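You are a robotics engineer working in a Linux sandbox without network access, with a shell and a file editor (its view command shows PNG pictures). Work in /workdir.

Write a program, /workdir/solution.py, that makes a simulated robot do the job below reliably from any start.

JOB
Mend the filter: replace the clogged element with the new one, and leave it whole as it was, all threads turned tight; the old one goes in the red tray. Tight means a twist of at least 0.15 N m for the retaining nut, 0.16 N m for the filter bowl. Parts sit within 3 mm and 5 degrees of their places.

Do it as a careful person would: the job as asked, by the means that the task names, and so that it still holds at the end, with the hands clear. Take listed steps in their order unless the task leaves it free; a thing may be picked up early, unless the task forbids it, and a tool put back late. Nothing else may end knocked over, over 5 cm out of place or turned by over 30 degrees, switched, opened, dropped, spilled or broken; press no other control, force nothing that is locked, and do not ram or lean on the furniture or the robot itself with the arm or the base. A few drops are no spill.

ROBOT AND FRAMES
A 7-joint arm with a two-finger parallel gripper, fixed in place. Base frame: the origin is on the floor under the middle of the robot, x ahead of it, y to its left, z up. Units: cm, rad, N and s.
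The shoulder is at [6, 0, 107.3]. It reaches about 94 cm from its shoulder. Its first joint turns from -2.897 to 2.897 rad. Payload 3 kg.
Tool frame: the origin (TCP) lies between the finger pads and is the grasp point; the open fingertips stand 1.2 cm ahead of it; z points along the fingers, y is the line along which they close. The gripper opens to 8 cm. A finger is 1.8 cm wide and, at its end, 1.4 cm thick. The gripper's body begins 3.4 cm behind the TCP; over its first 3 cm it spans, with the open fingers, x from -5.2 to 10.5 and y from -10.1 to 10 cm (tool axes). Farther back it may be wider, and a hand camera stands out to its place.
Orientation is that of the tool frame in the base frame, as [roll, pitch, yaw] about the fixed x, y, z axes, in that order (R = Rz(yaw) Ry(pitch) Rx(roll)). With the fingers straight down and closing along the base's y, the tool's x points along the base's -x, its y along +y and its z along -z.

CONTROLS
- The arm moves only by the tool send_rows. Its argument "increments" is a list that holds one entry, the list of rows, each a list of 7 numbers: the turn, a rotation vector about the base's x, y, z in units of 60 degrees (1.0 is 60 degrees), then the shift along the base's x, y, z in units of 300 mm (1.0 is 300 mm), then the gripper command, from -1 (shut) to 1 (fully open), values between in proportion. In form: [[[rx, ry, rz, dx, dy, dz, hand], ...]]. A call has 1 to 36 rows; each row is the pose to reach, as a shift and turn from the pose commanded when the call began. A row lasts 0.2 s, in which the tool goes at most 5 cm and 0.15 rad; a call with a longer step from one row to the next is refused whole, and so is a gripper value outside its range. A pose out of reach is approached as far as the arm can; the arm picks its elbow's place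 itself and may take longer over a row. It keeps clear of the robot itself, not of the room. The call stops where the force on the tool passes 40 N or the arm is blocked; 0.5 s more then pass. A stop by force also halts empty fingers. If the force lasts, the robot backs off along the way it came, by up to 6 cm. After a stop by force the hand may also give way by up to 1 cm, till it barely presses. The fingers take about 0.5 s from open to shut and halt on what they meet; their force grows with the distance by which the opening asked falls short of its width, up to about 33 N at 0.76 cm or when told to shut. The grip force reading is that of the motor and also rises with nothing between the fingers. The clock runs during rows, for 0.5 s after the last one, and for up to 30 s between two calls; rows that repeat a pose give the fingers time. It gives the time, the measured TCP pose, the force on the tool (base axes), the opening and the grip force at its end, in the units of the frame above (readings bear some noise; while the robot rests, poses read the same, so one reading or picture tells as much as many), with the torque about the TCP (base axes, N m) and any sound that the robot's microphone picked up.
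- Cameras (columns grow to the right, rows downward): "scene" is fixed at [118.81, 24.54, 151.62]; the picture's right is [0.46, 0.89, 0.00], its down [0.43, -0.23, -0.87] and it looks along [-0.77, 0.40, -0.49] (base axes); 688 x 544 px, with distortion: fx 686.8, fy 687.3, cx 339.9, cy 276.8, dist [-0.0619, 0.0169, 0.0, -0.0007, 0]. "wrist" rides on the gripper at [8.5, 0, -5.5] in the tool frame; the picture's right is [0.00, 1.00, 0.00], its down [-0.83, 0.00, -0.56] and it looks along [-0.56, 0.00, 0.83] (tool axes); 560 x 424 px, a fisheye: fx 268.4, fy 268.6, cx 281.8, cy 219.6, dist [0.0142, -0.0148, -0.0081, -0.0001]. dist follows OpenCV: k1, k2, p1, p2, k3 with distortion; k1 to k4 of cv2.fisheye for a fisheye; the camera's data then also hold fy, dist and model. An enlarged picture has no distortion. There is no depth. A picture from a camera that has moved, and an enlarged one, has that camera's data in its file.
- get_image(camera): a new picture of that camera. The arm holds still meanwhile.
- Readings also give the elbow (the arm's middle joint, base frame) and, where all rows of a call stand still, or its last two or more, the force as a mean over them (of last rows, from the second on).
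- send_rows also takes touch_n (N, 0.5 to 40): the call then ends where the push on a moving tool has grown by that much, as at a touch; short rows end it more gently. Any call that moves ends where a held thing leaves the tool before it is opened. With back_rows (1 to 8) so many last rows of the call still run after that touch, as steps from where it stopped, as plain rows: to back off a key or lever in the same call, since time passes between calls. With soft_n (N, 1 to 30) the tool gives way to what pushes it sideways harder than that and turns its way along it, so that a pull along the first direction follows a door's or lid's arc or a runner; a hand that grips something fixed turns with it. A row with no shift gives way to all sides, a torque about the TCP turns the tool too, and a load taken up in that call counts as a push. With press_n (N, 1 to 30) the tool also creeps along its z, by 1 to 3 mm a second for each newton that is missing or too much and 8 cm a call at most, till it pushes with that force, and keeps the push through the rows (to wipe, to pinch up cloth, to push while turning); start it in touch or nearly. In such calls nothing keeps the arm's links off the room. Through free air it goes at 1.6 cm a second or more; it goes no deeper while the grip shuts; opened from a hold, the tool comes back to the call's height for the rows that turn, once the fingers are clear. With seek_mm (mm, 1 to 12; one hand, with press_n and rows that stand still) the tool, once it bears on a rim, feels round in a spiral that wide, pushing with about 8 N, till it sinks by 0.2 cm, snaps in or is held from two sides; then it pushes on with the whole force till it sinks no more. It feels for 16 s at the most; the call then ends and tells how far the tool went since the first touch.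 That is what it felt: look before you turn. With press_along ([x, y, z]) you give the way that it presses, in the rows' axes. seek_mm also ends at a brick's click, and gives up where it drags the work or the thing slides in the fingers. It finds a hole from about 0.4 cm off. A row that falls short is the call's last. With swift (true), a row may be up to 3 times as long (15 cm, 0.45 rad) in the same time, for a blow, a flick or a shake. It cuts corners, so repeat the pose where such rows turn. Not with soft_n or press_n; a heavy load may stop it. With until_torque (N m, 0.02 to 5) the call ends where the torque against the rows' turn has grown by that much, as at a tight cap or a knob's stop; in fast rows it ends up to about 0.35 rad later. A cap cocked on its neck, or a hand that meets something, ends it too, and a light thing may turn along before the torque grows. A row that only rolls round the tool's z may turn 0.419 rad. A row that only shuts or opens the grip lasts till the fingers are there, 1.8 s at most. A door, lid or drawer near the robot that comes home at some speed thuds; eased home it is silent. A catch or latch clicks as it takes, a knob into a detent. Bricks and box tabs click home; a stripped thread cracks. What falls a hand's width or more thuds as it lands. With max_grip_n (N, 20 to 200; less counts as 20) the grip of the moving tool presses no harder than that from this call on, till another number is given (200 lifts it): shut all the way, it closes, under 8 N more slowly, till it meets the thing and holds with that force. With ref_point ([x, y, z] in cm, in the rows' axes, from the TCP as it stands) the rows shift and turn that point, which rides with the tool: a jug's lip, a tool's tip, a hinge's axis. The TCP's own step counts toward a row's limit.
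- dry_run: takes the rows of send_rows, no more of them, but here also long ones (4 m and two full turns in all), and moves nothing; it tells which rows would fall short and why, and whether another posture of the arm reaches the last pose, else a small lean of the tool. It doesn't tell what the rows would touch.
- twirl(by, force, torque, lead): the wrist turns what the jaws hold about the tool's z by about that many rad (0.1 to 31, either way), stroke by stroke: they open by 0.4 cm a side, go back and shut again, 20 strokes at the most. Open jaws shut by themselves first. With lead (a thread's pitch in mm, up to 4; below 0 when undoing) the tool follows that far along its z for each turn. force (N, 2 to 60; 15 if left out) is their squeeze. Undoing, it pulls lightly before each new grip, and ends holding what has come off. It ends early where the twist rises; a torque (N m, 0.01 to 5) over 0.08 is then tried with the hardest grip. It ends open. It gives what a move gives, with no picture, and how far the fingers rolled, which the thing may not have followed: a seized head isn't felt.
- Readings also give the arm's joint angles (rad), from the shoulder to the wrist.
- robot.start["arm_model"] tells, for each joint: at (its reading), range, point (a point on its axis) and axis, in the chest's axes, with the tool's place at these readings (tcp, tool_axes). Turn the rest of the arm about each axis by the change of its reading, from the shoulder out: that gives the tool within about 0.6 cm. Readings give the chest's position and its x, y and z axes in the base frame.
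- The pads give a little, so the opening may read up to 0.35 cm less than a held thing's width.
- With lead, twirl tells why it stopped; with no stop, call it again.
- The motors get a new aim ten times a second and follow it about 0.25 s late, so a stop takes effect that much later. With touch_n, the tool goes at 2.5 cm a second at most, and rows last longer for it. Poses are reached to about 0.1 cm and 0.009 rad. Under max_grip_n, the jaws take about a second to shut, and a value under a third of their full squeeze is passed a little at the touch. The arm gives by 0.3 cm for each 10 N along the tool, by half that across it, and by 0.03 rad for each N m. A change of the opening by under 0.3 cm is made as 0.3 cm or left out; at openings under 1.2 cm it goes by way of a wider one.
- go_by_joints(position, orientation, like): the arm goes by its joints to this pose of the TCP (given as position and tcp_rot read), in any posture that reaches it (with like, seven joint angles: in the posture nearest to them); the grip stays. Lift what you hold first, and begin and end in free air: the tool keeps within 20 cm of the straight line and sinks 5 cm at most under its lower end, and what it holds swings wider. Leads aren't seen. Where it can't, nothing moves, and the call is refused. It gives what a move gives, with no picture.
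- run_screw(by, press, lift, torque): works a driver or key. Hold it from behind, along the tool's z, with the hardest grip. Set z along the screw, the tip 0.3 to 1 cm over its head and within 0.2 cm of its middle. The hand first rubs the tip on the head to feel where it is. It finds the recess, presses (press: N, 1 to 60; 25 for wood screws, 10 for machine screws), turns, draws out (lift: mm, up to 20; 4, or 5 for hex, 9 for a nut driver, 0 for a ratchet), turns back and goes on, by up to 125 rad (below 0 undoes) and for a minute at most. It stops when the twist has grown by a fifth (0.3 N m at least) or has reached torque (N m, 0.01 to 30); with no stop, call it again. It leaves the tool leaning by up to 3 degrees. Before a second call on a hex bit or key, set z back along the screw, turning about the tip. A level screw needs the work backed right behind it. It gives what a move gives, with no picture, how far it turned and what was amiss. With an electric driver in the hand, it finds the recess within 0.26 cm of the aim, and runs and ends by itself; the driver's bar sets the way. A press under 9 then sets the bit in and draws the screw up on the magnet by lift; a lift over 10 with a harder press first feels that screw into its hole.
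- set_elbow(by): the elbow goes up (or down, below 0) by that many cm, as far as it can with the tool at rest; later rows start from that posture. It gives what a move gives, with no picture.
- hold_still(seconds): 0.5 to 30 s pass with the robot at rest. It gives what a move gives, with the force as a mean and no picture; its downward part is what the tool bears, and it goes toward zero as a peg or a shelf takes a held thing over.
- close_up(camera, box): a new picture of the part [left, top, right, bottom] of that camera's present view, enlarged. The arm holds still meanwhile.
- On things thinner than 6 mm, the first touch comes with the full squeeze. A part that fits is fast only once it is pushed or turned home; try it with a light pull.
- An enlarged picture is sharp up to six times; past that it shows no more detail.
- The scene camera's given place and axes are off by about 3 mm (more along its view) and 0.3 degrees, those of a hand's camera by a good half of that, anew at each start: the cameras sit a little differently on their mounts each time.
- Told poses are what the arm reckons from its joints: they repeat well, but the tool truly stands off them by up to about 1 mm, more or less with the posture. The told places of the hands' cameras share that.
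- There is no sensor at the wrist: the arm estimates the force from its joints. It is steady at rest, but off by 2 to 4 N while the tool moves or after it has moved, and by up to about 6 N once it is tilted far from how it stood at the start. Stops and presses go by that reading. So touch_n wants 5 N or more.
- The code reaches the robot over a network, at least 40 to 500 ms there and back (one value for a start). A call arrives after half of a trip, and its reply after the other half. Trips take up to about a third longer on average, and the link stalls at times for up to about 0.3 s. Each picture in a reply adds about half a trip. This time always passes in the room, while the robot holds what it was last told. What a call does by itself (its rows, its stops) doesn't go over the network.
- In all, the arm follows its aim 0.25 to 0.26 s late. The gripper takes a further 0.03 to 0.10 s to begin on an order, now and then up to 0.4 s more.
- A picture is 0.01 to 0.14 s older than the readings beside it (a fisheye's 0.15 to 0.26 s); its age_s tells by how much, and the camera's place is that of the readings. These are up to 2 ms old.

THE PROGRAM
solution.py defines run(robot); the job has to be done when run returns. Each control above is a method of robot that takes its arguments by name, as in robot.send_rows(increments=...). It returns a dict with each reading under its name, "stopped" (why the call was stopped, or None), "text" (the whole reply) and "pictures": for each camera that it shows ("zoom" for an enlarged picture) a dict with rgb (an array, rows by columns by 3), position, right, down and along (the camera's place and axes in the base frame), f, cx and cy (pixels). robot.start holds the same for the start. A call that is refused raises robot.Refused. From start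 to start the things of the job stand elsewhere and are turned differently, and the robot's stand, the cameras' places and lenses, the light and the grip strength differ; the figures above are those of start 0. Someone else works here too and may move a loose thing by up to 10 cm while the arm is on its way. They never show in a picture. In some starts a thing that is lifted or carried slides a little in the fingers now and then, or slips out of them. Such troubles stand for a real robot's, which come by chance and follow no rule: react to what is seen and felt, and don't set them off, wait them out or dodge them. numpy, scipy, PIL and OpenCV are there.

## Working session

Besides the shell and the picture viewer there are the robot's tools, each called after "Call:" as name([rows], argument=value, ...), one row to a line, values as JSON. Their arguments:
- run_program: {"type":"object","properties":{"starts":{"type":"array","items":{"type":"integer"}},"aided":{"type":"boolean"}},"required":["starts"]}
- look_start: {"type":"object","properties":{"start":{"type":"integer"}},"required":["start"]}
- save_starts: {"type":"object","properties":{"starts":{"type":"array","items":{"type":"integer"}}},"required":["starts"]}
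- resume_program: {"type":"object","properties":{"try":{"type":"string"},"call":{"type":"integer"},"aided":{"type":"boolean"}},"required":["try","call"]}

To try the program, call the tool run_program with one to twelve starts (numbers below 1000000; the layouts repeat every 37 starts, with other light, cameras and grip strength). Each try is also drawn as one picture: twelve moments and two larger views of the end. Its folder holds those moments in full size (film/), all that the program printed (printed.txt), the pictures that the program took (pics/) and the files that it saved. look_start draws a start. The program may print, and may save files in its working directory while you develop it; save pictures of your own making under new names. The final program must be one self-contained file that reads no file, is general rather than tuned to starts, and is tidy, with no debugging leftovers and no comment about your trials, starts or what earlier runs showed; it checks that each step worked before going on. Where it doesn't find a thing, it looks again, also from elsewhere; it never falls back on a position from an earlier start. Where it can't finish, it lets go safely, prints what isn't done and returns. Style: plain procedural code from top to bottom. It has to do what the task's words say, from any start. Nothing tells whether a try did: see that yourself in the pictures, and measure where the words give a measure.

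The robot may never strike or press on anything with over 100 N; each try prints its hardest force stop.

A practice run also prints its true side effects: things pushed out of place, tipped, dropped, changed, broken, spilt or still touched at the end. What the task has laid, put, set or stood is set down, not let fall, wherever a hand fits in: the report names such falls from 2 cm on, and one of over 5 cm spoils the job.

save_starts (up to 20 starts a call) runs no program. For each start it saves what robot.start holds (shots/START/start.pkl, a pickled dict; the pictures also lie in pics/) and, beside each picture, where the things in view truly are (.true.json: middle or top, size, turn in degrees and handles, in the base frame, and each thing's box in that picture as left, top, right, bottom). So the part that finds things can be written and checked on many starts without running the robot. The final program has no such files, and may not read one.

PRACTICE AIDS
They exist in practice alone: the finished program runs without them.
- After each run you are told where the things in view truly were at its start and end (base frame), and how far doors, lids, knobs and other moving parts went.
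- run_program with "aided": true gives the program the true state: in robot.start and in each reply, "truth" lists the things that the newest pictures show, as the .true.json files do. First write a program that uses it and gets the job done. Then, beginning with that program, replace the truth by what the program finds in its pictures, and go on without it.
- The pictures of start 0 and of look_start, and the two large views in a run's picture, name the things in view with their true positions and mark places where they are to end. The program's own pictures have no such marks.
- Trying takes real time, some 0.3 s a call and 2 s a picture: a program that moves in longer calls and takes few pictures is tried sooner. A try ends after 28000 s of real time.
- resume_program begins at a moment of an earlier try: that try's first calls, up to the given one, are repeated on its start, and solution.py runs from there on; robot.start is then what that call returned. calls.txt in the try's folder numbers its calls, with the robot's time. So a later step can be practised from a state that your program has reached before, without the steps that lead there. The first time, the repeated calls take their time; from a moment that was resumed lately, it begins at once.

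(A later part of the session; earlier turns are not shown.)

Call:
run_program(starts=[3,4,6,7,17,19,33,36], aided=true)

```text
start 3: the program ran to its end; ended at 83 s after 61 calls; force stops 0; side effects: none; picture: runs/010_start3/film.png
truly, at the start (base frame, cm): new element middle [40.7, 58.5, 76.6], turned -15.0 degrees; retaining nut middle [24.7, 68.0, 83.3], turned 0.0 degrees; filter bowl middle [24.7, 68.0, 82.7], turned 0.0 degrees; clogged element middle [24.7, 68.0, 79.8], turned 0.0 degrees; red tray top [9.7, 70.0, 74.4], turned 180.0 degrees; lens clip middle [-11.5, 57.0, 74.9], turned 0.0 degrees; lens clip middle [-5.5, 57.0, 74.9], turned 0.0 degrees; long scan lens middle [-6.5, 64.5, 75.3], turned 0.0 degrees; polygon mirror middle [-9.5, 72.0, 74.6], turned 0.0 degrees
truly, at the end (base frame, cm): new element middle [40.9, 58.4, 76.6], turned -14.0 degrees; hose plug middle [58.3, 61.4, 74.7], turned -88.0 degrees; hose plug middle [58.3, 69.2, 74.7], turned -88.0 degrees; hose plug middle [60.7, 65.3, 74.7], turned -88.0 degrees; hose plug middle [60.7, 73.1, 74.7], turned -88.0 degrees; air supply lever middle [56.2, 79.0, 81.7], turned to 0.0 degrees (shut 0.0, open 90.0); waste tray middle [9.7, 70.0, 75.7], turned 0.0 degrees
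truly, parts that move: air supply lever turns from 0 (shut) to 90 (open) degrees: 0 at the start, 0 to 0 on the way, 0 at the end
0.864, -1.419] | stopped None
move | time_s: 70.9 position: [40.71, 58.45, 78.34] tcp_rot: [-3.138, -0.002, -0.541] force: [0.0, 0.1, -0.5] ft_torque: [0.19, -0.09, -0.02] opening: 7.26 finger_force: 0.0 joint angles: [0.777, 0.827, 0.29, 1.649, -0.33, 0.71, -1.372] | stopped None
move | time_s: 72.5 position: [40.72, 58.43, 78.35] tcp_rot: [-3.141, 0.0, -0.541] force: [-0.4, -0.5, 0.6] ft_torque: [0.25, -0.18, -0.01] opening: 3.96 finger_force: 30.1 joint angles: [0.777, 0.827, 0.291, 1.646, -0.328, 0.717, -1.374] | stopped None
move | time_s: 74.3 position: [40.77, 58.37, 88.01] tcp_rot: [3.14, 0.0, -0.541] force: [-1.9, -0.9, -0.6] ft_torque: [0.17, -0.21, -0.11] opening: 3.96 finger_force: 30.2 joint angles: [0.731, 0.653, 0.351, 1.676, -0.278, 0.864, -1.401] | stopped None
move | time_s: 75.8 position: [43.43, 56.91, 87.99] tcp_rot: [-3.141, 0.0, -0.541] force: [-1.1, 1.2, -1.5] ft_torque: [-0.14, -0.04, 0.05] opening: 3.96 finger_force: 29.9 joint angles: [0.691, 0.658, 0.346, 1.669, -0.276, 0.866, -1.449] | stopped None
move | time_s: 77.4 position: [40.82, 58.36, 87.97] tcp_rot: [-3.141, 0.0, -0.541] force: [-0.4, -0.6, -2.1] ft_torque: [0.14, -0.16, -0.11] opening: 3.96 finger_force: 29.1 joint angles: [0.752, 0.649, 0.326, 1.676, -0.258, 0.859, -1.414] | stopped None
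HELD {'name': 'new element', 'centre': [40.9, 58.3, 86.3], 'size': [4.0, 3.9, 5.2], 'yaw': -14.0, 'tilt': 0, 'foot_top_z': [83.6, 88.9]} [40.82, 58.36, 87.97]
move | time_s: 79.5 position: [40.75, 58.46, 79.26] tcp_rot: [-3.141, 0.0, -0.541] force: [-2.0, 2.7, 1.0] ft_torque: [-0.15, -0.28, -0.02] opening: 3.96 finger_force: 30.0 joint angles: [0.778, 0.81, 0.288, 1.649, -0.314, 0.73, -1.381] | stopped None
move | time_s: 81.5 position: [40.87, 58.43, 78.34] tcp_rot: [-3.141, 0.0, -0.541] force: [0.4, -0.1, 1.6] ft_torque: [0.06, 0.04, 0.08] opening: 3.96 finger_force: 29.8 joint angles: [0.78, 0.829, 0.284, 1.641, -0.321, 0.719, -1.379] stopped in row 6: the force on the tool changed by as much as was asked; the commanded pose now lies on the row's line, as far along as the tool got | stopped stopped in row 6: the force on the tool changed by as much as was asked; the commanded pose now lies on the row's line, as far along as the tool got
move | time_s: 83.1 position: [40.8, 58.4, 78.35] tcp_rot: [-3.141, 0.0, -0.541] force: [-0.3, 0.7, 0.5] ft_torque: [0.02, -0.02, 0.06] opening: 7.26 finger_force: 0.0 joint angles: [0.78, 0.827, 0.284, 1.646, -0.321, 0.716, -1.379] | stopped None

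start 4: the program ran to its end; ended at 93 s after 57 calls; force stops 0; side effects: none; picture: runs/010_start4/film.png
truly, at the start (base frame, cm): new element middle [51.7, 61.7, 76.6], turned 127.0 degrees; retaining nut middle [34.7, 68.0, 83.3], turned 0.0 degrees; filter bowl middle [34.7, 68.0, 82.7], turned 0.0 degrees; clogged element middle [34.7, 68.0, 79.8], turned 0.0 degrees; red tray top [19.7, 70.0, 74.4], turned 180.0 degrees; lens clip middle [-1.5, 57.0, 74.9], turned 0.0 degrees; lens clip middle [4.5, 57.0, 74.9], turned 0.0 degrees; long scan lens middle [3.5, 64.5, 75.3], turned 0.0 degrees
truly, at the end (base frame, cm): new element middle [51.2, 60.0, 76.6], turned 131.0 degrees; filter bowl middle [34.7, 68.0, 82.7], turned 0.0 degrees; hose plug middle [68.3, 61.4, 74.7], turned -88.0 degrees; hose plug middle [68.3, 69.2, 74.7], turned -88.0 degrees; hose plug middle [70.7, 65.3, 74.7], turned -88.0 degrees; hose plug middle [70.7, 73.1, 74.7], turned -88.0 degrees; air supply lever middle [66.2, 79.0, 81.7], turned to 0.0 degrees (shut 0.0, open 90.0); leaflet middle [38.8, 87.8, 87.3], turned 2.0 degrees; waste tray middle [19.7, 70.0, 75.7], turned 0.0 degrees
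truly, parts that move: air supply lever turns from 0 (shut) to 90 (open) degrees: 0 at the start, 0 to 0 on the way, 0 at the end
305, 1.054, -1.618] | stopped None
move | time_s: 80.0 position: [51.34, 59.9, 78.29] tcp_rot: [-3.136, 0.007, -0.456] force: [-1.0, 1.0, 0.7] ft_torque: [-0.14, -0.27, -0.21] opening: 7.18 finger_force: 0.1 joint angles: [0.705, 1.052, 0.316, 1.222, -0.337, 0.913, -1.611] | stopped None
move | time_s: 81.4 position: [51.34, 59.89, 78.28] tcp_rot: [3.135, -0.005, -0.456] force: [0.2, 2.1, 1.4] ft_torque: [-0.27, -0.17, -0.15] opening: 3.9 finger_force: 33.3 joint angles: [0.716, 1.058, 0.307, 1.21, -0.344, 0.93, -1.604] | stopped None
move | time_s: 83.4 position: [51.31, 59.89, 87.95] tcp_rot: [-3.14, 0.002, -0.456] force: [-0.5, 0.2, 0.8] ft_torque: [0.03, -0.12, -0.06] opening: 3.9 finger_force: 32.7 joint angles: [0.681, 0.888, 0.351, 1.264, -0.312, 1.04, -1.616] | stopped None
move | time_s: 85.0 position: [53.99, 58.56, 87.99] tcp_rot: [-3.138, 0.003, -0.456] force: [-0.1, 1.1, 0.8] ft_torque: [-0.16, -0.04, -0.11] opening: 3.9 finger_force: 32.5 joint angles: [0.653, 0.913, 0.347, 1.216, -0.309, 1.059, -1.662] | stopped None
move | time_s: 86.8 position: [51.35, 59.89, 88.1] tcp_rot: [3.14, -0.004, -0.455] force: [0.1, 0.9, 0.9] ft_torque: [-0.08, -0.06, -0.14] opening: 3.9 finger_force: 32.8 joint angles: [0.684, 0.89, 0.351, 1.255, -0.316, 1.051, -1.614] | stopped None
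HELD {'name': 'new element', 'centre': [51.2, 60.0, 86.4], 'size': [4.0, 3.9, 5.2], 'yaw': 131.0, 'tilt': 0, 'foot_top_z': [83.8, 89.0]} [51.35, 59.89, 88.1]
move | time_s: 89.6 position: [51.3, 59.99, 79.16] tcp_rot: [3.141, -0.004, -0.455] force: [0.3, -0.3, 0.3] ft_torque: [0.04, 0.0, -0.11] opening: 3.9 finger_force: 33.5 joint angles: [0.705, 1.04, 0.321, 1.223, -0.351, 0.932, -1.6] | stopped None
move | time_s: 91.7 position: [51.3, 59.91, 78.26] tcp_rot: [3.142, 0.007, -0.456] force: [-0.1, 0.3, 3.1] ft_torque: [-0.06, -0.07, -0.1] opening: 3.9 finger_force: 33.5 joint angles: [0.702, 1.058, 0.325, 1.216, -0.347, 0.923, -1.606] stopped in row 5: the force on the tool changed by as much as was asked; the commanded pose now lies on the row's line, as far along as the tool got | stopped stopped in row 5: the force on the tool changed by as much as was asked; the commanded pose now lies on the row's line, as far along as the tool got
move | time_s: 93.1 position: [51.3, 59.91, 78.26] tcp_rot: [3.14, -0.002, -0.455] force: [-0.7, 0.9, 1.7] ft_torque: [-0.08, -0.15, -0.1] opening: 7.18 finger_force: 0.0 joint angles: [0.707, 1.056, 0.319, 1.216, -0.353, 0.923, -1.6] | stopped None

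start 6: the program crashed; ended at 7 s after 6 calls; force stops 0; side effects: none; picture: runs/010_start6/film.png
truly, at the start (base frame, cm): new element middle [39.8, 68.8, 76.6], turned 131.0 degrees; retaining nut middle [19.7, 78.0, 83.3], turned 0.0 degrees; filter bowl middle [19.7, 78.0, 82.7], turned 0.0 degrees; clogged element middle [19.7, 78.0, 79.8], turned 0.0 degrees; red tray top [4.7, 80.0, 74.4], turned 180.0 degrees
truly, at the end (base frame, cm): new element middle [39.8, 68.8, 76.6], turned 131.0 degrees; retaining nut middle [19.7, 78.0, 83.3], turned 0.0 degrees; filter bowl middle [19.7, 78.0, 82.7], turned 0.0 degrees; clogged element middle [19.7, 78.0, 79.8], turned 0.0 degrees; red tray top [4.7, 80.0, 74.4], turned 180.0 degrees; lens clip middle [-10.5, 67.0, 74.9], turned 0.0 degrees; lens clip middle [-16.5, 67.0, 74.9], turned 0.0 degrees
0.3] ft_torque: [0.05, -0.3, -0.04] opening: 7.99 finger_force: 0.0 joint angles: [0.103, -1.477, 0.96, 2.152, 1.126, 2.009, 0.504] out of reach, approached as far as the arm can: row 4 (row 4: the arm would meet the robot's body; short by 2.1 cm and 0.087 rad) | stopped None
move | time_s: 4.3 position: [-0.3, 46.41, 109.86] tcp_rot: [-3.142, -0.002, -2.335] force: [-1.5, -0.8, -0.2] ft_torque: [0.07, -0.31, -0.14] opening: 7.2 finger_force: 0.0 joint angles: [-0.126, -1.574, 1.025, 2.154, 1.25, 2.025, -0.017] out of reach, approached as far as the arm can: row 3 (row 3: the arm would meet the robot's body; short by 1.3 cm and 0.052 rad) | stopped None
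TRUE {'name': 'new element', 'centre': [39.8, 68.8, 76.6], 'size': [4.0, 3.9, 5.2], 'yaw': 131.0, 'tilt': 0, 'foot_top_z': [74.0, 79.2]} {'name': 'red tray', 'top': [4.7, 80.0, 74.4], 'size': [10.4, 10.4], 'yaw': 180.0}
move | time_s: 5.4 position: [-0.27, 46.46, 109.79] tcp_rot: [-3.14, 0.0, -2.328] force: [-0.8, 1.1, -0.7] ft_torque: [-0.07, -0.28, -0.18] opening: 7.2 finger_force: 0.0 joint angles: [-0.126, -1.574, 1.026, 2.154, 1.25, 2.019, -0.023] out of reach, approached as far as the arm can: row 1 (row 1: the arm would meet the robot's body; short by 3.5 cm and 0.122 rad) | stopped None
move | time_s: 6.3 position: [-0.02, 46.58, 109.59] tcp_rot: [3.141, 0.0, -2.32] force: [-1.5, -0.6, -0.2] ft_torque: [0.06, -0.23, -0.09] opening: 7.2 finger_force: 0.1 joint angles: [-0.127, -1.573, 1.031, 2.155, 1.251, 2.014, -0.035] out of reach, approached as far as the arm can: row 1 (row 1: the arm would meet the robot's body; short by 2.1 cm and 0.07 rad) | stopped None
Traceback (most recent call last):
  File "solution.py", line 69, in run
    move(robot, [*e, 78.3], yaw, step=2.5)
    ~~~~^^^^^^^^^^^^^^^^^^^^^^^^^^^^^^^^^^
  File "solution.py", line 38, in move
    r = note(robot.send_rows(increments=[[[float(v) for v in row] for row in rows]], **kw), tag)
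             ~~~~~~~~~~~~~~~^^^^^^^^^^^^^^^^^^^^^^^^^^^^^^^^^^^^^^^^^^^^^^^^^^^^^^^^^^^^^^
Refused: row 1 steps farther than a row can; nothing moved

start 7: the program ran to its end; ended at 90 s after 58 calls; force stops 0; side effects: none; picture: runs/010_start7/film.png
truly, at the start (base frame, cm): new element middle [44.7, 69.3, 76.6], turned 30.0 degrees; retaining nut middle [19.7, 73.0, 83.3], turned 0.0 degrees; filter bowl middle [19.7, 73.0, 82.7], turned 0.0 degrees; clogged element middle [19.7, 73.0, 79.8], turned 0.0 degrees; red tray top [4.7, 75.0, 74.4], turned -180.0 degrees; lens clip middle [-16.5, 62.0, 74.9], turned 0.0 degrees; lens clip middle [-10.5, 62.0, 74.9], turned 0.0 degrees
truly, at the end (base frame, cm): new element middle [46.6, 59.7, 76.6], turned 36.0 degrees; filter bowl middle [19.7, 73.0, 82.7], turned 0.0 degrees; clogged element middle [19.7, 73.0, 79.8], turned 0.0 degrees; red tray top [4.7, 75.0, 74.4], turned -180.0 degrees; hose plug middle [53.3, 66.4, 74.7], turned -88.0 degrees; hose plug middle [55.7, 62.5, 74.7], turned -88.0 degrees; hose plug middle [55.7, 70.3, 74.7], turned -88.0 degrees; hose plug middle [53.3, 74.2, 74.7], turned -88.0 degrees; hose plug middle [55.7, 78.1, 74.7], turned -88.0 degrees; air supply lever middle [51.2, 84.0, 81.7], turned to 0.0 degrees (shut 0.0, open 90.0)
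truly, parts that move: air supply lever turns from 0 (shut) to 90 (open) degrees: 0 at the start, 0 to 0 on the way, 0 at the end
 tool got | stopped stopped in row 5: the force on the tool changed by as much as was asked; the commanded pose now lies on the row's line, as far along as the tool got
move | time_s: 79.9 position: [46.59, 59.71, 78.31] tcp_rot: [-3.141, 0.004, -0.464] force: [-2.0, -1.1, -0.3] ft_torque: [0.06, -0.15, 0.11] opening: 7.15 finger_force: 0.2 joint angles: [1.096, 0.929, -0.157, 1.419, 0.178, 0.808, -1.799] | stopped None
move | time_s: 81.4 position: [46.53, 59.64, 87.96] tcp_rot: [-3.142, -0.007, -0.455] force: [-0.2, -0.1, -1.3] ft_torque: [0.07, 0.01, 0.19] opening: 7.15 finger_force: 0.1 joint angles: [1.1, 0.754, -0.161, 1.461, 0.127, 0.935, -1.78] | stopped None
TRUE {'name': 'new element', 'centre': [46.6, 59.7, 76.6], 'size': [4.0, 3.9, 5.2], 'yaw': 37.0, 'tilt': 0, 'foot_top_z': [74.0, 79.2]} {'name': 'red tray', 'top': [4.7, 75.0, 74.4], 'size': [10.4, 10.4], 'yaw': -180.0}
move | time_s: 83.2 position: [46.71, 59.69, 88.1] tcp_rot: [-3.14, 0.004, -0.464] force: [-0.2, -2.2, -0.7] ft_torque: [0.35, -0.02, 0.03] opening: 7.15 finger_force: 0.0 joint angles: [1.093, 0.756, -0.157, 1.452, 0.138, 0.942, -1.778] | stopped None
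move | time_s: 85.0 position: [46.6, 59.78, 78.28] tcp_rot: [3.14, -0.004, -0.459] force: [-0.8, 0.3, 0.0] ft_torque: [-0.09, -0.04, 0.03] opening: 7.15 finger_force: 0.0 joint angles: [1.091, 0.929, -0.147, 1.417, 0.157, 0.806, -1.791] | stopped None
move | time_s: 86.3 position: [46.53, 59.77, 78.24] tcp_rot: [-3.142, 0.002, -0.457] force: [-0.7, -1.3, 1.6] ft_torque: [0.15, -0.04, 0.02] opening: 3.96 finger_force: 25.7 joint angles: [1.087, 0.929, -0.143, 1.419, 0.161, 0.806, -1.794] | stopped None
move | time_s: 88.0 position: [46.54, 59.69, 85.25] tcp_rot: [-3.142, 0.002, -0.457] force: [-0.7, -1.8, -1.3] ft_torque: [0.31, -0.03, -0.03] opening: 0.0 finger_force: 18.2 joint angles: [1.11, 0.801, -0.175, 1.454, 0.162, 0.901, -1.798] stopped in row 4: the held thing left the tool; the commanded pose is now the measured one | stopped stopped in row 4: the held thing left the tool; the commanded pose is now the measured one
HELD {'name': 'new element', 'centre': [46.6, 59.7, 76.6], 'size': [4.0, 3.9, 5.2], 'yaw': 36.0, 'tilt': 0, 'foot_top_z': [74.0, 79.2]} [46.54, 59.69, 85.25]
move | time_s: 90.1 position: [46.56, 59.69, 85.23] tcp_rot: [-3.142, 0.002, -0.457] force: [-0.7, -1.9, -1.2] ft_torque: [0.32, -0.04, -0.03] opening: 7.2 finger_force: 0.1 joint angles: [1.11, 0.803, -0.175, 1.454, 0.162, 0.901, -1.798] | stopped None

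start 17: the program ran to its end; ended at 80 s after 62 calls; force stops 0; side effects: none; picture: runs/010_start17/film.png
truly, at the start (base frame, cm): new element middle [42.2, 63.6, 76.6], turned -104.0 degrees; retaining nut middle [29.7, 68.0, 83.3], turned 0.0 degrees; filter bowl middle [29.7, 68.0, 82.7], turned 0.0 degrees; clogged element middle [29.7, 68.0, 79.8], turned 0.0 degrees; red tray top [14.7, 70.0, 74.4], turned 180.0 degrees; lens clip middle [-0.5, 57.0, 74.9], turned 0.0 degrees; lens clip middle [-6.5, 57.0, 74.9], turned 0.0 degrees; long scan lens middle [-1.5, 64.5, 75.3], turned 0.0 degrees
truly, at the end (base frame, cm): new element middle [42.4, 63.8, 76.6], turned -102.0 degrees; filter bowl middle [29.7, 68.0, 82.7], turned 0.0 degrees; clogged element middle [29.7, 68.0, 79.8], turned 0.0 degrees; air supply lever middle [61.2, 79.0, 81.7], turned to 0.0 degrees (shut 0.0, open 90.0); waste tray middle [14.7, 70.0, 75.7], turned 0.0 degrees; leaflet middle [31.5, 91.6, 87.3], turned -2.0 degrees; lens clip middle [-0.5, 57.0, 74.9], turned 0.0 degrees; long scan lens middle [-1.5, 64.5, 75.3], turned 0.0 degrees
truly, parts that move: air supply lever turns from 0 (shut) to 90 (open) degrees: 0 at the start, 0 to 0 on the way, 0 at the end
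opped None
move | time_s: 69.5 position: [42.39, 63.79, 78.31] tcp_rot: [-3.141, 0.002, -0.321] force: [-0.1, 0.1, -0.5] ft_torque: [0.0, -0.03, -0.06] opening: 7.23 finger_force: 0.1 joint angles: [0.951, 0.967, 0.134, 1.342, -0.147, 0.841, -1.695] | stopped None
move | time_s: 70.6 position: [42.39, 63.76, 78.27] tcp_rot: [-3.141, 0.002, -0.321] force: [-0.4, -0.3, 0.0] ft_torque: [0.05, -0.11, -0.01] opening: 3.93 finger_force: 40.0 joint angles: [0.951, 0.967, 0.134, 1.344, -0.148, 0.841, -1.693] | stopped None
move | time_s: 72.3 position: [42.34, 63.79, 87.94] tcp_rot: [3.14, 0.002, -0.321] force: [-0.8, -1.0, -0.4] ft_torque: [0.05, -0.07, -0.14] opening: 3.93 finger_force: 40.2 joint angles: [0.953, 0.799, 0.134, 1.377, -0.115, 0.976, -1.709] | stopped None
move | time_s: 73.8 position: [45.28, 62.91, 88.05] tcp_rot: [-3.141, 0.002, -0.321] force: [-0.1, 0.3, -0.7] ft_torque: [-0.11, 0.03, -0.12] opening: 3.93 finger_force: 39.9 joint angles: [0.916, 0.824, 0.133, 1.33, -0.115, 0.997, -1.751] | stopped None
move | time_s: 75.3 position: [42.43, 63.79, 88.02] tcp_rot: [3.14, -0.007, -0.312] force: [-0.1, -0.2, -0.8] ft_torque: [0.0, -0.02, 0.0] opening: 3.93 finger_force: 39.8 joint angles: [0.949, 0.798, 0.14, 1.377, -0.131, 0.976, -1.709] | stopped None
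HELD {'name': 'new element', 'centre': [42.4, 63.8, 86.3], 'size': [4.0, 3.9, 5.2], 'yaw': -102.0, 'tilt': 1, 'foot_top_z': [83.7, 89.0]} [42.43, 63.79, 88.02]
move | time_s: 77.2 position: [42.4, 63.87, 79.28] tcp_rot: [-3.14, 0.002, -0.312] force: [-0.1, 0.4, -0.2] ft_torque: [-0.02, -0.03, -0.05] opening: 3.93 finger_force: 40.0 joint angles: [0.965, 0.948, 0.117, 1.349, -0.124, 0.85, -1.714] | stopped None
move | time_s: 79.2 position: [42.36, 63.78, 78.29] tcp_rot: [3.141, 0.002, -0.312] force: [-0.8, -0.7, 0.0] ft_torque: [0.13, -0.03, -0.01] opening: 3.93 finger_force: 39.8 joint angles: [0.963, 0.965, 0.119, 1.346, -0.129, 0.838, -1.712] stopped in row 6: the force on the tool changed by as much as was asked; the commanded pose now lies on the row's line, as far along as the tool got | stopped stopped in row 6: the force on the tool changed by as much as was asked; the commanded pose now lies on the row's line, as far along as the tool got
move | time_s: 80.3 position: [42.36, 63.78, 78.29] tcp_rot: [3.141, 0.002, -0.312] force: [-0.6, -0.7, -0.5] ft_torque: [0.14, -0.03, -0.02] opening: 7.23 finger_force: 0.1 joint angles: [0.963, 0.965, 0.119, 1.346, -0.127, 0.838, -1.712] | stopped None

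start 19: the program ran to its end; ended at 84 s after 62 calls; force stops 0; side effects: none; picture: runs/010_start19/film.png
truly, at the start (base frame, cm): new element middle [39.3, 72.1, 76.6], turned -156.0 degrees; retaining nut middle [24.7, 73.0, 83.3], turned 0.0 degrees; filter bowl middle [24.7, 73.0, 82.7], turned 0.0 degrees; clogged element middle [24.7, 73.0, 79.8], turned 0.0 degrees; red tray top [9.7, 75.0, 74.4], turned 180.0 degrees
truly, at the end (base frame, cm): new element middle [39.3, 72.1, 76.6], turned -157.0 degrees; filter bowl middle [24.7, 73.0, 82.7], turned 0.0 degrees; clogged element middle [24.7, 73.0, 79.8], turned 0.0 degrees; hose plug middle [58.3, 74.2, 74.7], turned -88.0 degrees; hose plug middle [58.3, 66.4, 74.7], turned -88.0 degrees; air supply lever middle [56.2, 84.0, 81.7], turned to 0.0 degrees (shut 0.0, open 90.0); hose plug middle [60.7, 70.3, 74.7], turned -88.0 degrees; hose plug middle [60.7, 78.1, 74.7], turned -88.0 degrees; hose plug middle [60.7, 62.5, 74.7], turned -88.0 degrees; waste tray middle [9.7, 75.0, 75.7], turned 0.0 degrees; leaflet middle [14.5, 104.1, 87.3], turned -13.0 degrees; clamp ring middle [-1.0, 77.0, 74.4], turned 180.0 degrees; rotor nut middle [-1.0, 85.0, 74.8], turned 0.0 degrees
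truly, parts that move: air supply lever turns from 0 (shut) to 90 (open) degrees: 0 at the start, 0 to 0 on the way, 0 at the end
 | stopped None
move | time_s: 72.6 position: [39.29, 72.11, 78.41] tcp_rot: [-3.14, -0.002, -0.062] force: [-0.4, -1.2, -0.2] ft_torque: [0.14, -0.06, 0.11] opening: 7.18 finger_force: 0.2 joint angles: [0.993, 1.286, 0.325, 0.77, -0.347, 1.122, -1.834] | stopped None
move | time_s: 74.3 position: [39.28, 72.1, 78.38] tcp_rot: [-3.14, -0.002, -0.062] force: [0.3, -1.8, -1.4] ft_torque: [0.14, 0.09, 0.09] opening: 3.89 finger_force: 25.0 joint angles: [0.993, 1.286, 0.325, 0.771, -0.347, 1.122, -1.834] | stopped None
move | time_s: 76.0 position: [39.3, 72.06, 87.9] tcp_rot: [3.139, 0.003, -0.065] force: [-0.3, -0.2, 0.5] ft_torque: [-0.02, 0.01, 0.06] opening: 3.89 finger_force: 25.1 joint angles: [0.974, 1.121, 0.349, 0.833, -0.332, 1.236, -1.833] | stopped None
move | time_s: 77.3 position: [42.28, 71.95, 88.08] tcp_rot: [3.14, 0.003, -0.063] force: [-0.8, -0.9, -0.4] ft_torque: [0.02, -0.12, 0.09] opening: 3.89 finger_force: 25.1 joint angles: [0.998, 1.265, 0.333, 0.55, -0.323, 1.358, -1.906] | stopped None
move | time_s: 78.6 position: [39.36, 72.09, 88.05] tcp_rot: [-3.138, -0.003, -0.063] force: [1.1, -0.9, -1.5] ft_torque: [0.03, 0.14, -0.08] opening: 3.89 finger_force: 24.5 joint angles: [0.969, 1.108, 0.349, 0.853, -0.335, 1.218, -1.829] | stopped None
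HELD {'name': 'new element', 'centre': [39.4, 72.1, 86.3], 'size': [4.0, 3.9, 5.2], 'yaw': -157.0, 'tilt': 0, 'foot_top_z': [83.7, 88.9]} [39.36, 72.09, 88.05]
move | time_s: 80.8 position: [39.26, 72.11, 79.23] tcp_rot: [3.14, 0.002, -0.063] force: [-1.3, -1.8, -0.3] ft_torque: [0.27, -0.18, -0.09] opening: 3.89 finger_force: 25.2 joint angles: [0.991, 1.272, 0.33, 0.775, -0.347, 1.136, -1.834] | stopped None
move | time_s: 82.8 position: [39.27, 72.16, 78.38] tcp_rot: [-3.14, -0.002, -0.065] force: [1.0, -1.0, -1.1] ft_torque: [0.05, 0.08, -0.05] opening: 3.89 finger_force: 25.0 joint angles: [0.995, 1.292, 0.328, 0.761, -0.351, 1.127, -1.834] stopped in row 6: the force on the tool changed by as much as was asked; the commanded pose now lies on the row's line, as far along as the tool got | stopped stopped in row 6: the force on the tool changed by as much as was asked; the commanded pose now lies on the row's line, as far along as the tool got
move | time_s: 84.0 position: [39.27, 72.16, 78.38] tcp_rot: [-3.14, -0.002, -0.065] force: [1.2, -1.0, -1.4] ft_torque: [0.05, 0.08, -0.05] opening: 7.18 finger_force: 0.1 joint angles: [0.995, 1.292, 0.328, 0.763, -0.351, 1.126, -1.834] | stopped None

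start 33: the program ran to its end; ended at 66 s after 57 calls; force stops 0; side effects: none; picture: runs/010_start33/film.png
truly, at the start (base frame, cm): new element middle [31.9, 54.8, 76.6], turned 117.0 degrees; retaining nut middle [14.7, 68.0, 83.3], turned 0.0 degrees; filter bowl middle [14.7, 68.0, 82.7], turned 0.0 degrees; clogged element middle [14.7, 68.0, 79.8], turned 0.0 degrees; red tray top [-0.3, 70.0, 74.4], turned -180.0 degrees
truly, at the end (base frame, cm): new element middle [32.2, 55.2, 76.6], turned 116.0 degrees; retaining nut middle [14.7, 68.0, 83.3], turned 0.0 degrees; filter bowl middle [14.7, 68.0, 82.7], turned 0.0 degrees; clogged element middle [14.7, 68.0, 79.8], turned 0.0 degrees; hose plug middle [48.3, 61.4, 74.7], turned -88.0 degrees; hose plug middle [50.7, 57.5, 74.7], turned -88.0 degrees; hose plug middle [50.7, 65.3, 74.7], turned -88.0 degrees; hose plug middle [48.3, 69.2, 74.7], turned -88.0 degrees; air supply lever middle [46.2, 79.0, 81.7], turned to 0.0 degrees (shut 0.0, open 90.0); hose plug middle [50.7, 73.1, 74.7], turned -88.0 degrees; waste tray middle [-0.3, 70.0, 75.7], turned 0.0 degrees
truly, parts that move: air supply lever turns from 0 (shut) to 90 (open) degrees: 0 at the start, 0 to 0 on the way, 0 at the end
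ine, as far along as the tool got | stopped stopped in row 6: the force on the tool changed by as much as was asked; the commanded pose now lies on the row's line, as far along as the tool got
move | time_s: 58.2 position: [31.83, 54.85, 78.3] tcp_rot: [-3.137, 0.0, -0.651] force: [-1.4, -0.6, 0.9] ft_torque: [0.09, -0.26, -0.02] opening: 7.17 finger_force: 0.1 joint angles: [1.011, 0.634, 0.117, 1.983, -0.138, 0.527, -1.267] | stopped None
move | time_s: 59.4 position: [31.96, 54.89, 87.95] tcp_rot: [3.136, -0.003, -0.651] force: [-0.3, -0.9, -0.8] ft_torque: [0.04, -0.05, -0.08] opening: 7.17 finger_force: 0.1 joint angles: [0.97, 0.44, 0.164, 1.998, -0.108, 0.716, -1.288] | stopped None
TRUE {'name': 'new element', 'centre': [31.9, 54.8, 76.6], 'size': [4.0, 3.9, 5.2], 'yaw': 117.0, 'tilt': 0, 'foot_top_z': [74.0, 79.2]} {'name': 'red tray', 'top': [-0.3, 70.0, 74.4], 'size': [10.4, 10.4], 'yaw': -180.0}
move | time_s: 60.3 position: [31.84, 54.83, 88.08] tcp_rot: [-3.138, 0.0, -0.651] force: [0.0, -0.7, -0.2] ft_torque: [0.06, -0.11, -0.05] opening: 7.17 finger_force: 0.0 joint angles: [0.97, 0.433, 0.166, 2.011, -0.108, 0.703, -1.288] | stopped None
move | time_s: 61.7 position: [31.96, 54.82, 78.27] tcp_rot: [-3.141, 0.0, -0.66] force: [0.4, -0.5, 1.2] ft_torque: [0.2, -0.01, 0.07] opening: 7.17 finger_force: 0.1 joint angles: [1.005, 0.635, 0.12, 1.979, -0.14, 0.534, -1.26] | stopped None
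move | time_s: 63.1 position: [31.94, 54.8, 78.26] tcp_rot: [-3.14, 0.0, -0.66] force: [0.6, -0.6, 1.2] ft_torque: [0.2, 0.03, 0.05] opening: 3.88 finger_force: 27.2 joint angles: [1.005, 0.635, 0.12, 1.981, -0.14, 0.532, -1.26] | stopped None
move | time_s: 64.3 position: [31.84, 54.81, 85.83] tcp_rot: [-3.138, 0.0, -0.66] force: [-2.2, 0.9, 1.1] ft_torque: [-0.12, -0.4, -0.08] opening: 0.0 finger_force: 19.6 joint angles: [0.974, 0.476, 0.159, 2.009, -0.119, 0.663, -1.274] stopped in row 4: the held thing left the tool; the commanded pose is now the measured one | stopped stopped in row 4: the held thing left the tool; the commanded pose is now the measured one
HELD {'name': 'new element', 'centre': [32.2, 55.2, 76.6], 'size': [4.0, 3.9, 5.2], 'yaw': 116.0, 'tilt': 0, 'foot_top_z': [74.0, 79.2]} [31.84, 54.81, 85.83]
move | time_s: 65.5 position: [31.84, 54.8, 85.79] tcp_rot: [-3.14, 0.0, -0.66] force: [-1.7, -0.3, 1.3] ft_torque: [0.07, -0.39, -0.02] opening: 7.21 finger_force: 0.0 joint angles: [0.974, 0.476, 0.159, 2.009, -0.119, 0.665, -1.274] | stopped None

start 36: the program crashed; ended at 6 s after 6 calls; force stops 0; side effects: none; picture: runs/010_start36/film.png
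truly, at the start (base frame, cm): new element middle [33.4, 61.0, 76.6], turned 52.0 degrees; retaining nut middle [19.7, 68.0, 83.3], turned 0.0 degrees; filter bowl middle [19.7, 68.0, 82.7], turned 0.0 degrees; clogged element middle [19.7, 68.0, 79.8], turned 0.0 degrees; red tray top [4.7, 70.0, 74.4], turned 180.0 degrees
truly, at the end (base frame, cm): new element middle [33.4, 61.0, 76.6], turned 52.0 degrees; retaining nut middle [19.7, 68.0, 83.3], turned 0.0 degrees; filter bowl middle [19.7, 68.0, 82.7], turned 0.0 degrees; clogged element middle [19.7, 68.0, 79.8], turned 0.0 degrees; red tray top [4.7, 70.0, 74.4], turned 180.0 degrees; lens clip middle [-10.5, 57.0, 74.9], turned 0.0 degrees; lens clip middle [-16.5, 57.0, 74.9], turned 0.0 degrees; long scan lens middle [-11.5, 64.5, 75.3], turned 0.0 degrees
0.3, -0.7] ft_torque: [-0.07, -0.11, -0.01] opening: 8.0 finger_force: 0.1 joint angles: [0.113, -1.513, 0.918, 2.183, 1.112, 2.053, 0.574] out of reach, approached as far as the arm can: row 3 (row 3: the arm would meet the robot's body; short by 0.8 cm and 0.035 rad) | stopped None
move | time_s: 4.1 position: [-2.35, 43.03, 111.17] tcp_rot: [3.141, 0.002, -2.489] force: [1.5, -0.9, 0.7] ft_torque: [-0.08, 0.11, 0.05] opening: 7.2 finger_force: 0.0 joint angles: [-0.105, -1.689, 0.923, 2.206, 1.251, 2.154, 0.12] out of reach, approached as far as the arm can: row 3 (row 3: the arm would meet the robot's body; short by 2.7 cm and 0.122 rad) | stopped None
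TRUE {'name': 'new element', 'centre': [33.4, 61.0, 76.6], 'size': [4.0, 3.9, 5.2], 'yaw': 52.0, 'tilt': 0, 'foot_top_z': [74.0, 79.2]} {'name': 'red tray', 'top': [4.7, 70.0, 74.4], 'size': [10.4, 10.4], 'yaw': 180.0}
move | time_s: 5.2 position: [-2.38, 43.02, 111.17] tcp_rot: [-3.14, 0.002, -2.493] force: [1.5, -0.9, 0.7] ft_torque: [-0.06, 0.13, 0.06] opening: 7.2 finger_force: 0.0 joint angles: [-0.105, -1.689, 0.923, 2.206, 1.251, 2.154, 0.124] out of reach, approached as far as the arm can: row 1 (row 1: the arm would meet the robot's body; short by 3.1 cm and 0.14 rad) | stopped None
move | time_s: 6.0 position: [-2.38, 43.02, 111.17] tcp_rot: [-3.14, 0.002, -2.493] force: [1.4, -1.0, 0.7] ft_torque: [-0.09, 0.13, 0.03] opening: 7.2 finger_force: 0.1 joint angles: [-0.105, -1.689, 0.923, 2.206, 1.251, 2.154, 0.124] out of reach, approached as far as the arm can: row 1 (row 1: the arm would meet the robot's body; short by 2.5 cm and 0.105 rad) | stopped None
Traceback (most recent call last):
  File "solution.py", line 69, in run
    move(robot, [*e, 78.3], yaw, step=2.5)
    ~~~~^^^^^^^^^^^^^^^^^^^^^^^^^^^^^^^^^^
  File "solution.py", line 38, in move
    r = note(robot.send_rows(increments=[[[float(v) for v in row] for row in rows]], **kw), tag)
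             ~~~~~~~~~~~~~~~^^^^^^^^^^^^^^^^^^^^^^^^^^^^^^^^^^^^^^^^^^^^^^^^^^^^^^^^^^^^^^
Refused: row 1 steps farther than a row can; nothing moved
```

```bash
cd /workdir; for R in $(ls -d runs/* | tail -8); do echo $R; grep -E "TRUE|HELD|left the|sound|heard" $R/printed.txt | sed -E "s/'(name|size|foot_top_z)': (\[[^]]*\]|'[^']*'),?//g; s/joint angles: \[[^]]*\]//" | cut -c1-230; done
```

```text
runs/010_start17
TRUE [42.2 63.6]
TRUE { 'centre': [42.2, 63.6, 76.6],  'yaw': -104.0, 'tilt': 0, } { 'top': [14.7, 70.0, 74.4],  'yaw': 180.0}
HELD { 'centre': [42.3, 63.7, 86.4],  'yaw': -104.0, 'tilt': 0, } [42.26, 63.65, 88.05]
TRUE { 'centre': [42.3, 63.7, 76.6],  'yaw': -104.0, 'tilt': 0, } { 'top': [14.7, 70.0, 74.4],  'yaw': 180.0}
HELD { 'centre': [42.4, 63.7, 86.4],  'yaw': -103.0, 'tilt': 0, } [42.38, 63.72, 88.09]
TRUE { 'centre': [42.4, 63.7, 76.6],  'yaw': -103.0, 'tilt': 0, } { 'top': [14.7, 70.0, 74.4],  'yaw': 180.0}
HELD { 'centre': [42.5, 63.7, 86.3],  'yaw': -103.0, 'tilt': 0, } [42.48, 63.69, 87.96]
TRUE { 'centre': [42.3, 63.8, 76.6],  'yaw': -103.0, 'tilt': 0, } { 'top': [14.7, 70.0, 74.4],  'yaw': 180.0}
HELD { 'centre': [42.4, 63.9, 86.3],  'yaw': -103.0, 'tilt': 0, } [42.31, 63.86, 88.04]
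TRUE { 'centre': [42.4, 63.8, 76.6],  'yaw': -103.0, 'tilt': 0, } { 'top': [14.7, 70.0, 74.4],  'yaw': 180.0}
HELD { 'centre': [42.4, 63.8, 86.3],  'yaw': -102.0, 'tilt': 1, } [42.43, 63.79, 88.02]
runs/010_start19
TRUE [39.3 72.1]
TRUE { 'centre': [39.3, 72.1, 76.6],  'yaw': -156.0, 'tilt': 0, } { 'top': [9.7, 75.0, 74.4],  'yaw': 180.0}
HELD { 'centre': [39.3, 72.1, 86.3],  'yaw': -156.0, 'tilt': 0, } [39.3, 72.1, 88.06]
TRUE { 'centre': [39.4, 72.1, 76.6],  'yaw': -156.0, 'tilt': 0, } { 'top': [9.7, 75.0, 74.4],  'yaw': 180.0}
HELD { 'centre': [39.4, 72.1, 86.4],  'yaw': -156.0, 'tilt': 0, } [39.45, 72.04, 88.03]
TRUE { 'centre': [39.4, 72.1, 76.6],  'yaw': -156.0, 'tilt': 0, } { 'top': [9.7, 75.0, 74.4],  'yaw': 180.0}
HELD { 'centre': [39.3, 72.1, 86.3],  'yaw': -156.0, 'tilt': 0, } [39.36, 72.11, 88.04]
TRUE { 'centre': [39.3, 72.1, 76.6],  'yaw': -157.0, 'tilt': 0, } { 'top': [9.7, 75.0, 74.4],  'yaw': 180.0}
HELD { 'centre': [39.2, 72.1, 86.5],  'yaw': -157.0, 'tilt': 1, } [39.2, 72.11, 88.09]
TRUE { 'centre': [39.3, 72.1, 76.6],  'yaw': -157.0, 'tilt': 0, } { 'top': [9.7, 75.0, 74.4],  'yaw': 180.0}
HELD { 'centre': [39.4, 72.1, 86.3],  'yaw': -157.0, 'tilt': 0, } [39.36, 72.09, 88.05]
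runs/010_start3
TRUE [40.7 58.5]
TRUE { 'centre': [40.7, 58.5, 76.6],  'yaw': -15.0, 'tilt': 0, } { 'top': [9.7, 70.0, 74.4],  'yaw': 180.0}
HELD { 'centre': [40.7, 58.5, 86.3],  'yaw': -15.0, 'tilt': 0, } [40.7, 58.53, 88.05]
TRUE { 'centre': [40.7, 58.5, 76.6],  'yaw': -15.0, 'tilt': 0, } { 'top': [9.7, 70.0, 74.4],  'yaw': 180.0}
HELD { 'centre': [40.6, 58.5, 86.3],  'yaw': -15.0, 'tilt': 1, } [40.64, 58.52, 87.98]
TRUE { 'centre': [40.7, 58.5, 76.6],  'yaw': -15.0, 'tilt': 0, } { 'top': [9.7, 70.0, 74.4],  'yaw': 180.0}
HELD { 'centre': [40.8, 58.5, 86.3],  'yaw': -15.0, 'tilt': 1, } [40.7, 58.54, 88.01]
TRUE { 'centre': [40.8, 58.4, 76.6],  'yaw': -14.0, 'tilt': 0, } { 'top': [9.7, 70.0, 74.4],  'yaw': 180.0}
HELD { 'centre': [40.8, 58.4, 86.2],  'yaw': -14.0, 'tilt': 0, } [40.87, 58.44, 87.92]
TRUE { 'centre': [40.8, 58.4, 76.6],  'yaw': -14.0, 'tilt': 0, } { 'top': [9.7, 70.0, 74.4],  'yaw': 180.0}
HELD { 'centre': [40.9, 58.3, 86.3],  'yaw': -14.0, 'tilt': 0, } [40.82, 58.36, 87.97]
runs/010_start33
TRUE [31.9 54.8]
TRUE { 'centre': [31.9, 54.8, 76.6],  'yaw': 117.0, 'tilt': 0, } { 'top': [-0.3, 70.0, 74.4],  'yaw': -180.0}
HELD { 'centre': [31.9, 54.8, 86.4],  'yaw': 117.0, 'tilt': 0, } [31.9, 54.76, 88.04]
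TRUE { 'centre': [31.9, 54.9, 76.6],  'yaw': 117.0, 'tilt': 0, } { 'top': [-0.3, 70.0, 74.4],  'yaw': -180.0}
HELD { 'centre': [31.8, 54.9, 86.3],  'yaw': 117.0, 'tilt': 0, } [31.85, 54.84, 88.07]
TRUE { 'centre': [31.9, 54.9, 76.6],  'yaw': 117.0, 'tilt': 0, } { 'top': [-0.3, 70.0, 74.4],  'yaw': -180.0}
HELD { 'centre': [31.9, 54.8, 86.2],  'yaw': 117.0, 'tilt': 1, } [31.95, 54.89, 87.96]
TRUE { 'centre': [31.9, 54.9, 76.6],  'yaw': 117.0, 'tilt': 0, } { 'top': [-0.3, 70.0, 74.4],  'yaw': -180.0}
HELD { 'centre': [32.0, 54.9, 86.4],  'yaw': 117.0, 'tilt': 1, } [31.95, 54.92, 88.07]
TRUE { 'centre': [31.9, 54.8, 76.6],  'yaw': 117.0, 'tilt': 0, } { 'top': [-0.3, 70.0, 74.4],  'yaw': -180.0}
move | time_s: 64.3 position: [31.84, 54.81, 85.83] tcp_rot: [-3.138, 0.0, -0.66] force: [-2.2, 0.9, 1.1] ft_torque: [-0.12, -0.4, -0.08] opening: 0.0 finger_force: 19.6  stopped in row 4: the held thing left the tool; the command
HELD { 'centre': [32.2, 55.2, 76.6],  'yaw': 116.0, 'tilt': 0, } [31.84, 54.81, 85.83]
runs/010_start36
TRUE [33.4 61. ]
TRUE { 'centre': [33.4, 61.0, 76.6],  'yaw': 52.0, 'tilt': 0, } { 'top': [4.7, 70.0, 74.4],  'yaw': 180.0}
runs/010_start4
TRUE [51.7 61.7]
TRUE { 'centre': [51.7, 61.7, 76.6],  'yaw': 127.0, 'tilt': 0, } { 'top': [19.7, 70.0, 74.4],  'yaw': 180.0}
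HELD { 'centre': [51.8, 61.7, 86.3],  'yaw': 127.0, 'tilt': 0, } [51.78, 61.69, 88.01]
TRUE { 'centre': [51.7, 61.7, 76.6],  'yaw': 127.0, 'tilt': 0, } { 'top': [19.7, 70.0, 74.4],  'yaw': 180.0}
HELD { 'centre': [51.8, 61.7, 86.3],  'yaw': 128.0, 'tilt': 1, } [51.73, 61.69, 88.02]
TRUE { 'centre': [51.7, 61.7, 76.6],  'yaw': 128.0, 'tilt': 0, } { 'top': [19.7, 70.0, 74.4],  'yaw': 180.0}
HELD { 'centre': [51.7, 61.8, 86.3],  'yaw': 128.0, 'tilt': 0, } [51.75, 61.82, 87.98]
TRUE { 'centre': [51.6, 61.7, 76.6],  'yaw': 128.0, 'tilt': 0, } { 'top': [19.7, 70.0, 74.4],  'yaw': 180.0}
move | time_s: 72.7 position: [51.64, 61.64, 87.96] tcp_rot: [-3.14, -0.002, -0.354] force: [1.0, 1.2, 1.9] ft_torque: [-0.05, 0.08, -0.25] opening: 0.0 finger_force: 25.9  stopped in row 5: the held thing left the tool; the comma
HELD { 'centre': [51.3, 59.9, 76.6],  'yaw': 131.0, 'tilt': 0, } [51.64, 61.64, 87.96]
TRUE { 'centre': [51.3, 59.9, 76.6],  'yaw': 131.0, 'tilt': 0, } { 'top': [19.7, 70.0, 74.4],  'yaw': 180.0}
HELD { 'centre': [51.2, 60.0, 86.4],  'yaw': 131.0, 'tilt': 0, } [51.35, 59.89, 88.1]
runs/010_start6
TRUE [39.8 68.8]
TRUE { 'centre': [39.8, 68.8, 76.6],  'yaw': 131.0, 'tilt': 0, } { 'top': [4.7, 80.0, 74.4],  'yaw': 180.0}
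runs/010_start7
TRUE [44.7 69.3]
TRUE { 'centre': [44.7, 69.3, 76.6],  'yaw': 30.0, 'tilt': 0, } { 'top': [4.7, 75.0, 74.4],  'yaw': -180.0}
HELD { 'centre': [46.7, 59.7, 76.6],  'yaw': 37.0, 'tilt': 0, } [44.8, 69.25, 88.05]
TRUE { 'centre': [46.7, 59.7, 76.6],  'yaw': 37.0, 'tilt': 0, } { 'top': [4.7, 75.0, 74.4],  'yaw': -180.0}
HELD { 'centre': [46.7, 59.7, 86.4],  'yaw': 37.0, 'tilt': 0, } [46.73, 59.68, 88.05]
TRUE { 'centre': [46.7, 59.7, 76.6],  'yaw': 37.0, 'tilt': 0, } { 'top': [4.7, 75.0, 74.4],  'yaw': -180.0}
HELD { 'centre': [46.6, 59.7, 86.3],  'yaw': 37.0, 'tilt': 0, } [46.71, 59.67, 88.01]
TRUE { 'centre': [46.6, 59.7, 76.6],  'yaw': 37.0, 'tilt': 0, } { 'top': [4.7, 75.0, 74.4],  'yaw': -180.0}
HELD { 'centre': [46.6, 59.6, 86.4],  'yaw': 37.0, 'tilt': 1, } [46.71, 59.64, 88.1]
TRUE { 'centre': [46.6, 59.7, 76.6],  'yaw': 37.0, 'tilt': 0, } { 'top': [4.7, 75.0, 74.4],  'yaw': -180.0}
move | time_s: 88.0 position: [46.54, 59.69, 85.25] tcp_rot: [-3.142, 0.002, -0.457] force: [-0.7, -1.8, -1.3] ft_torque: [0.31, -0.03, -0.03] opening: 0.0 finger_force: 18.2  stopped in row 4: the held thing left the tool; the co
HELD { 'centre': [46.6, 59.7, 76.6],  'yaw': 36.0, 'tilt': 0, } [46.54, 59.69, 85.25]
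```

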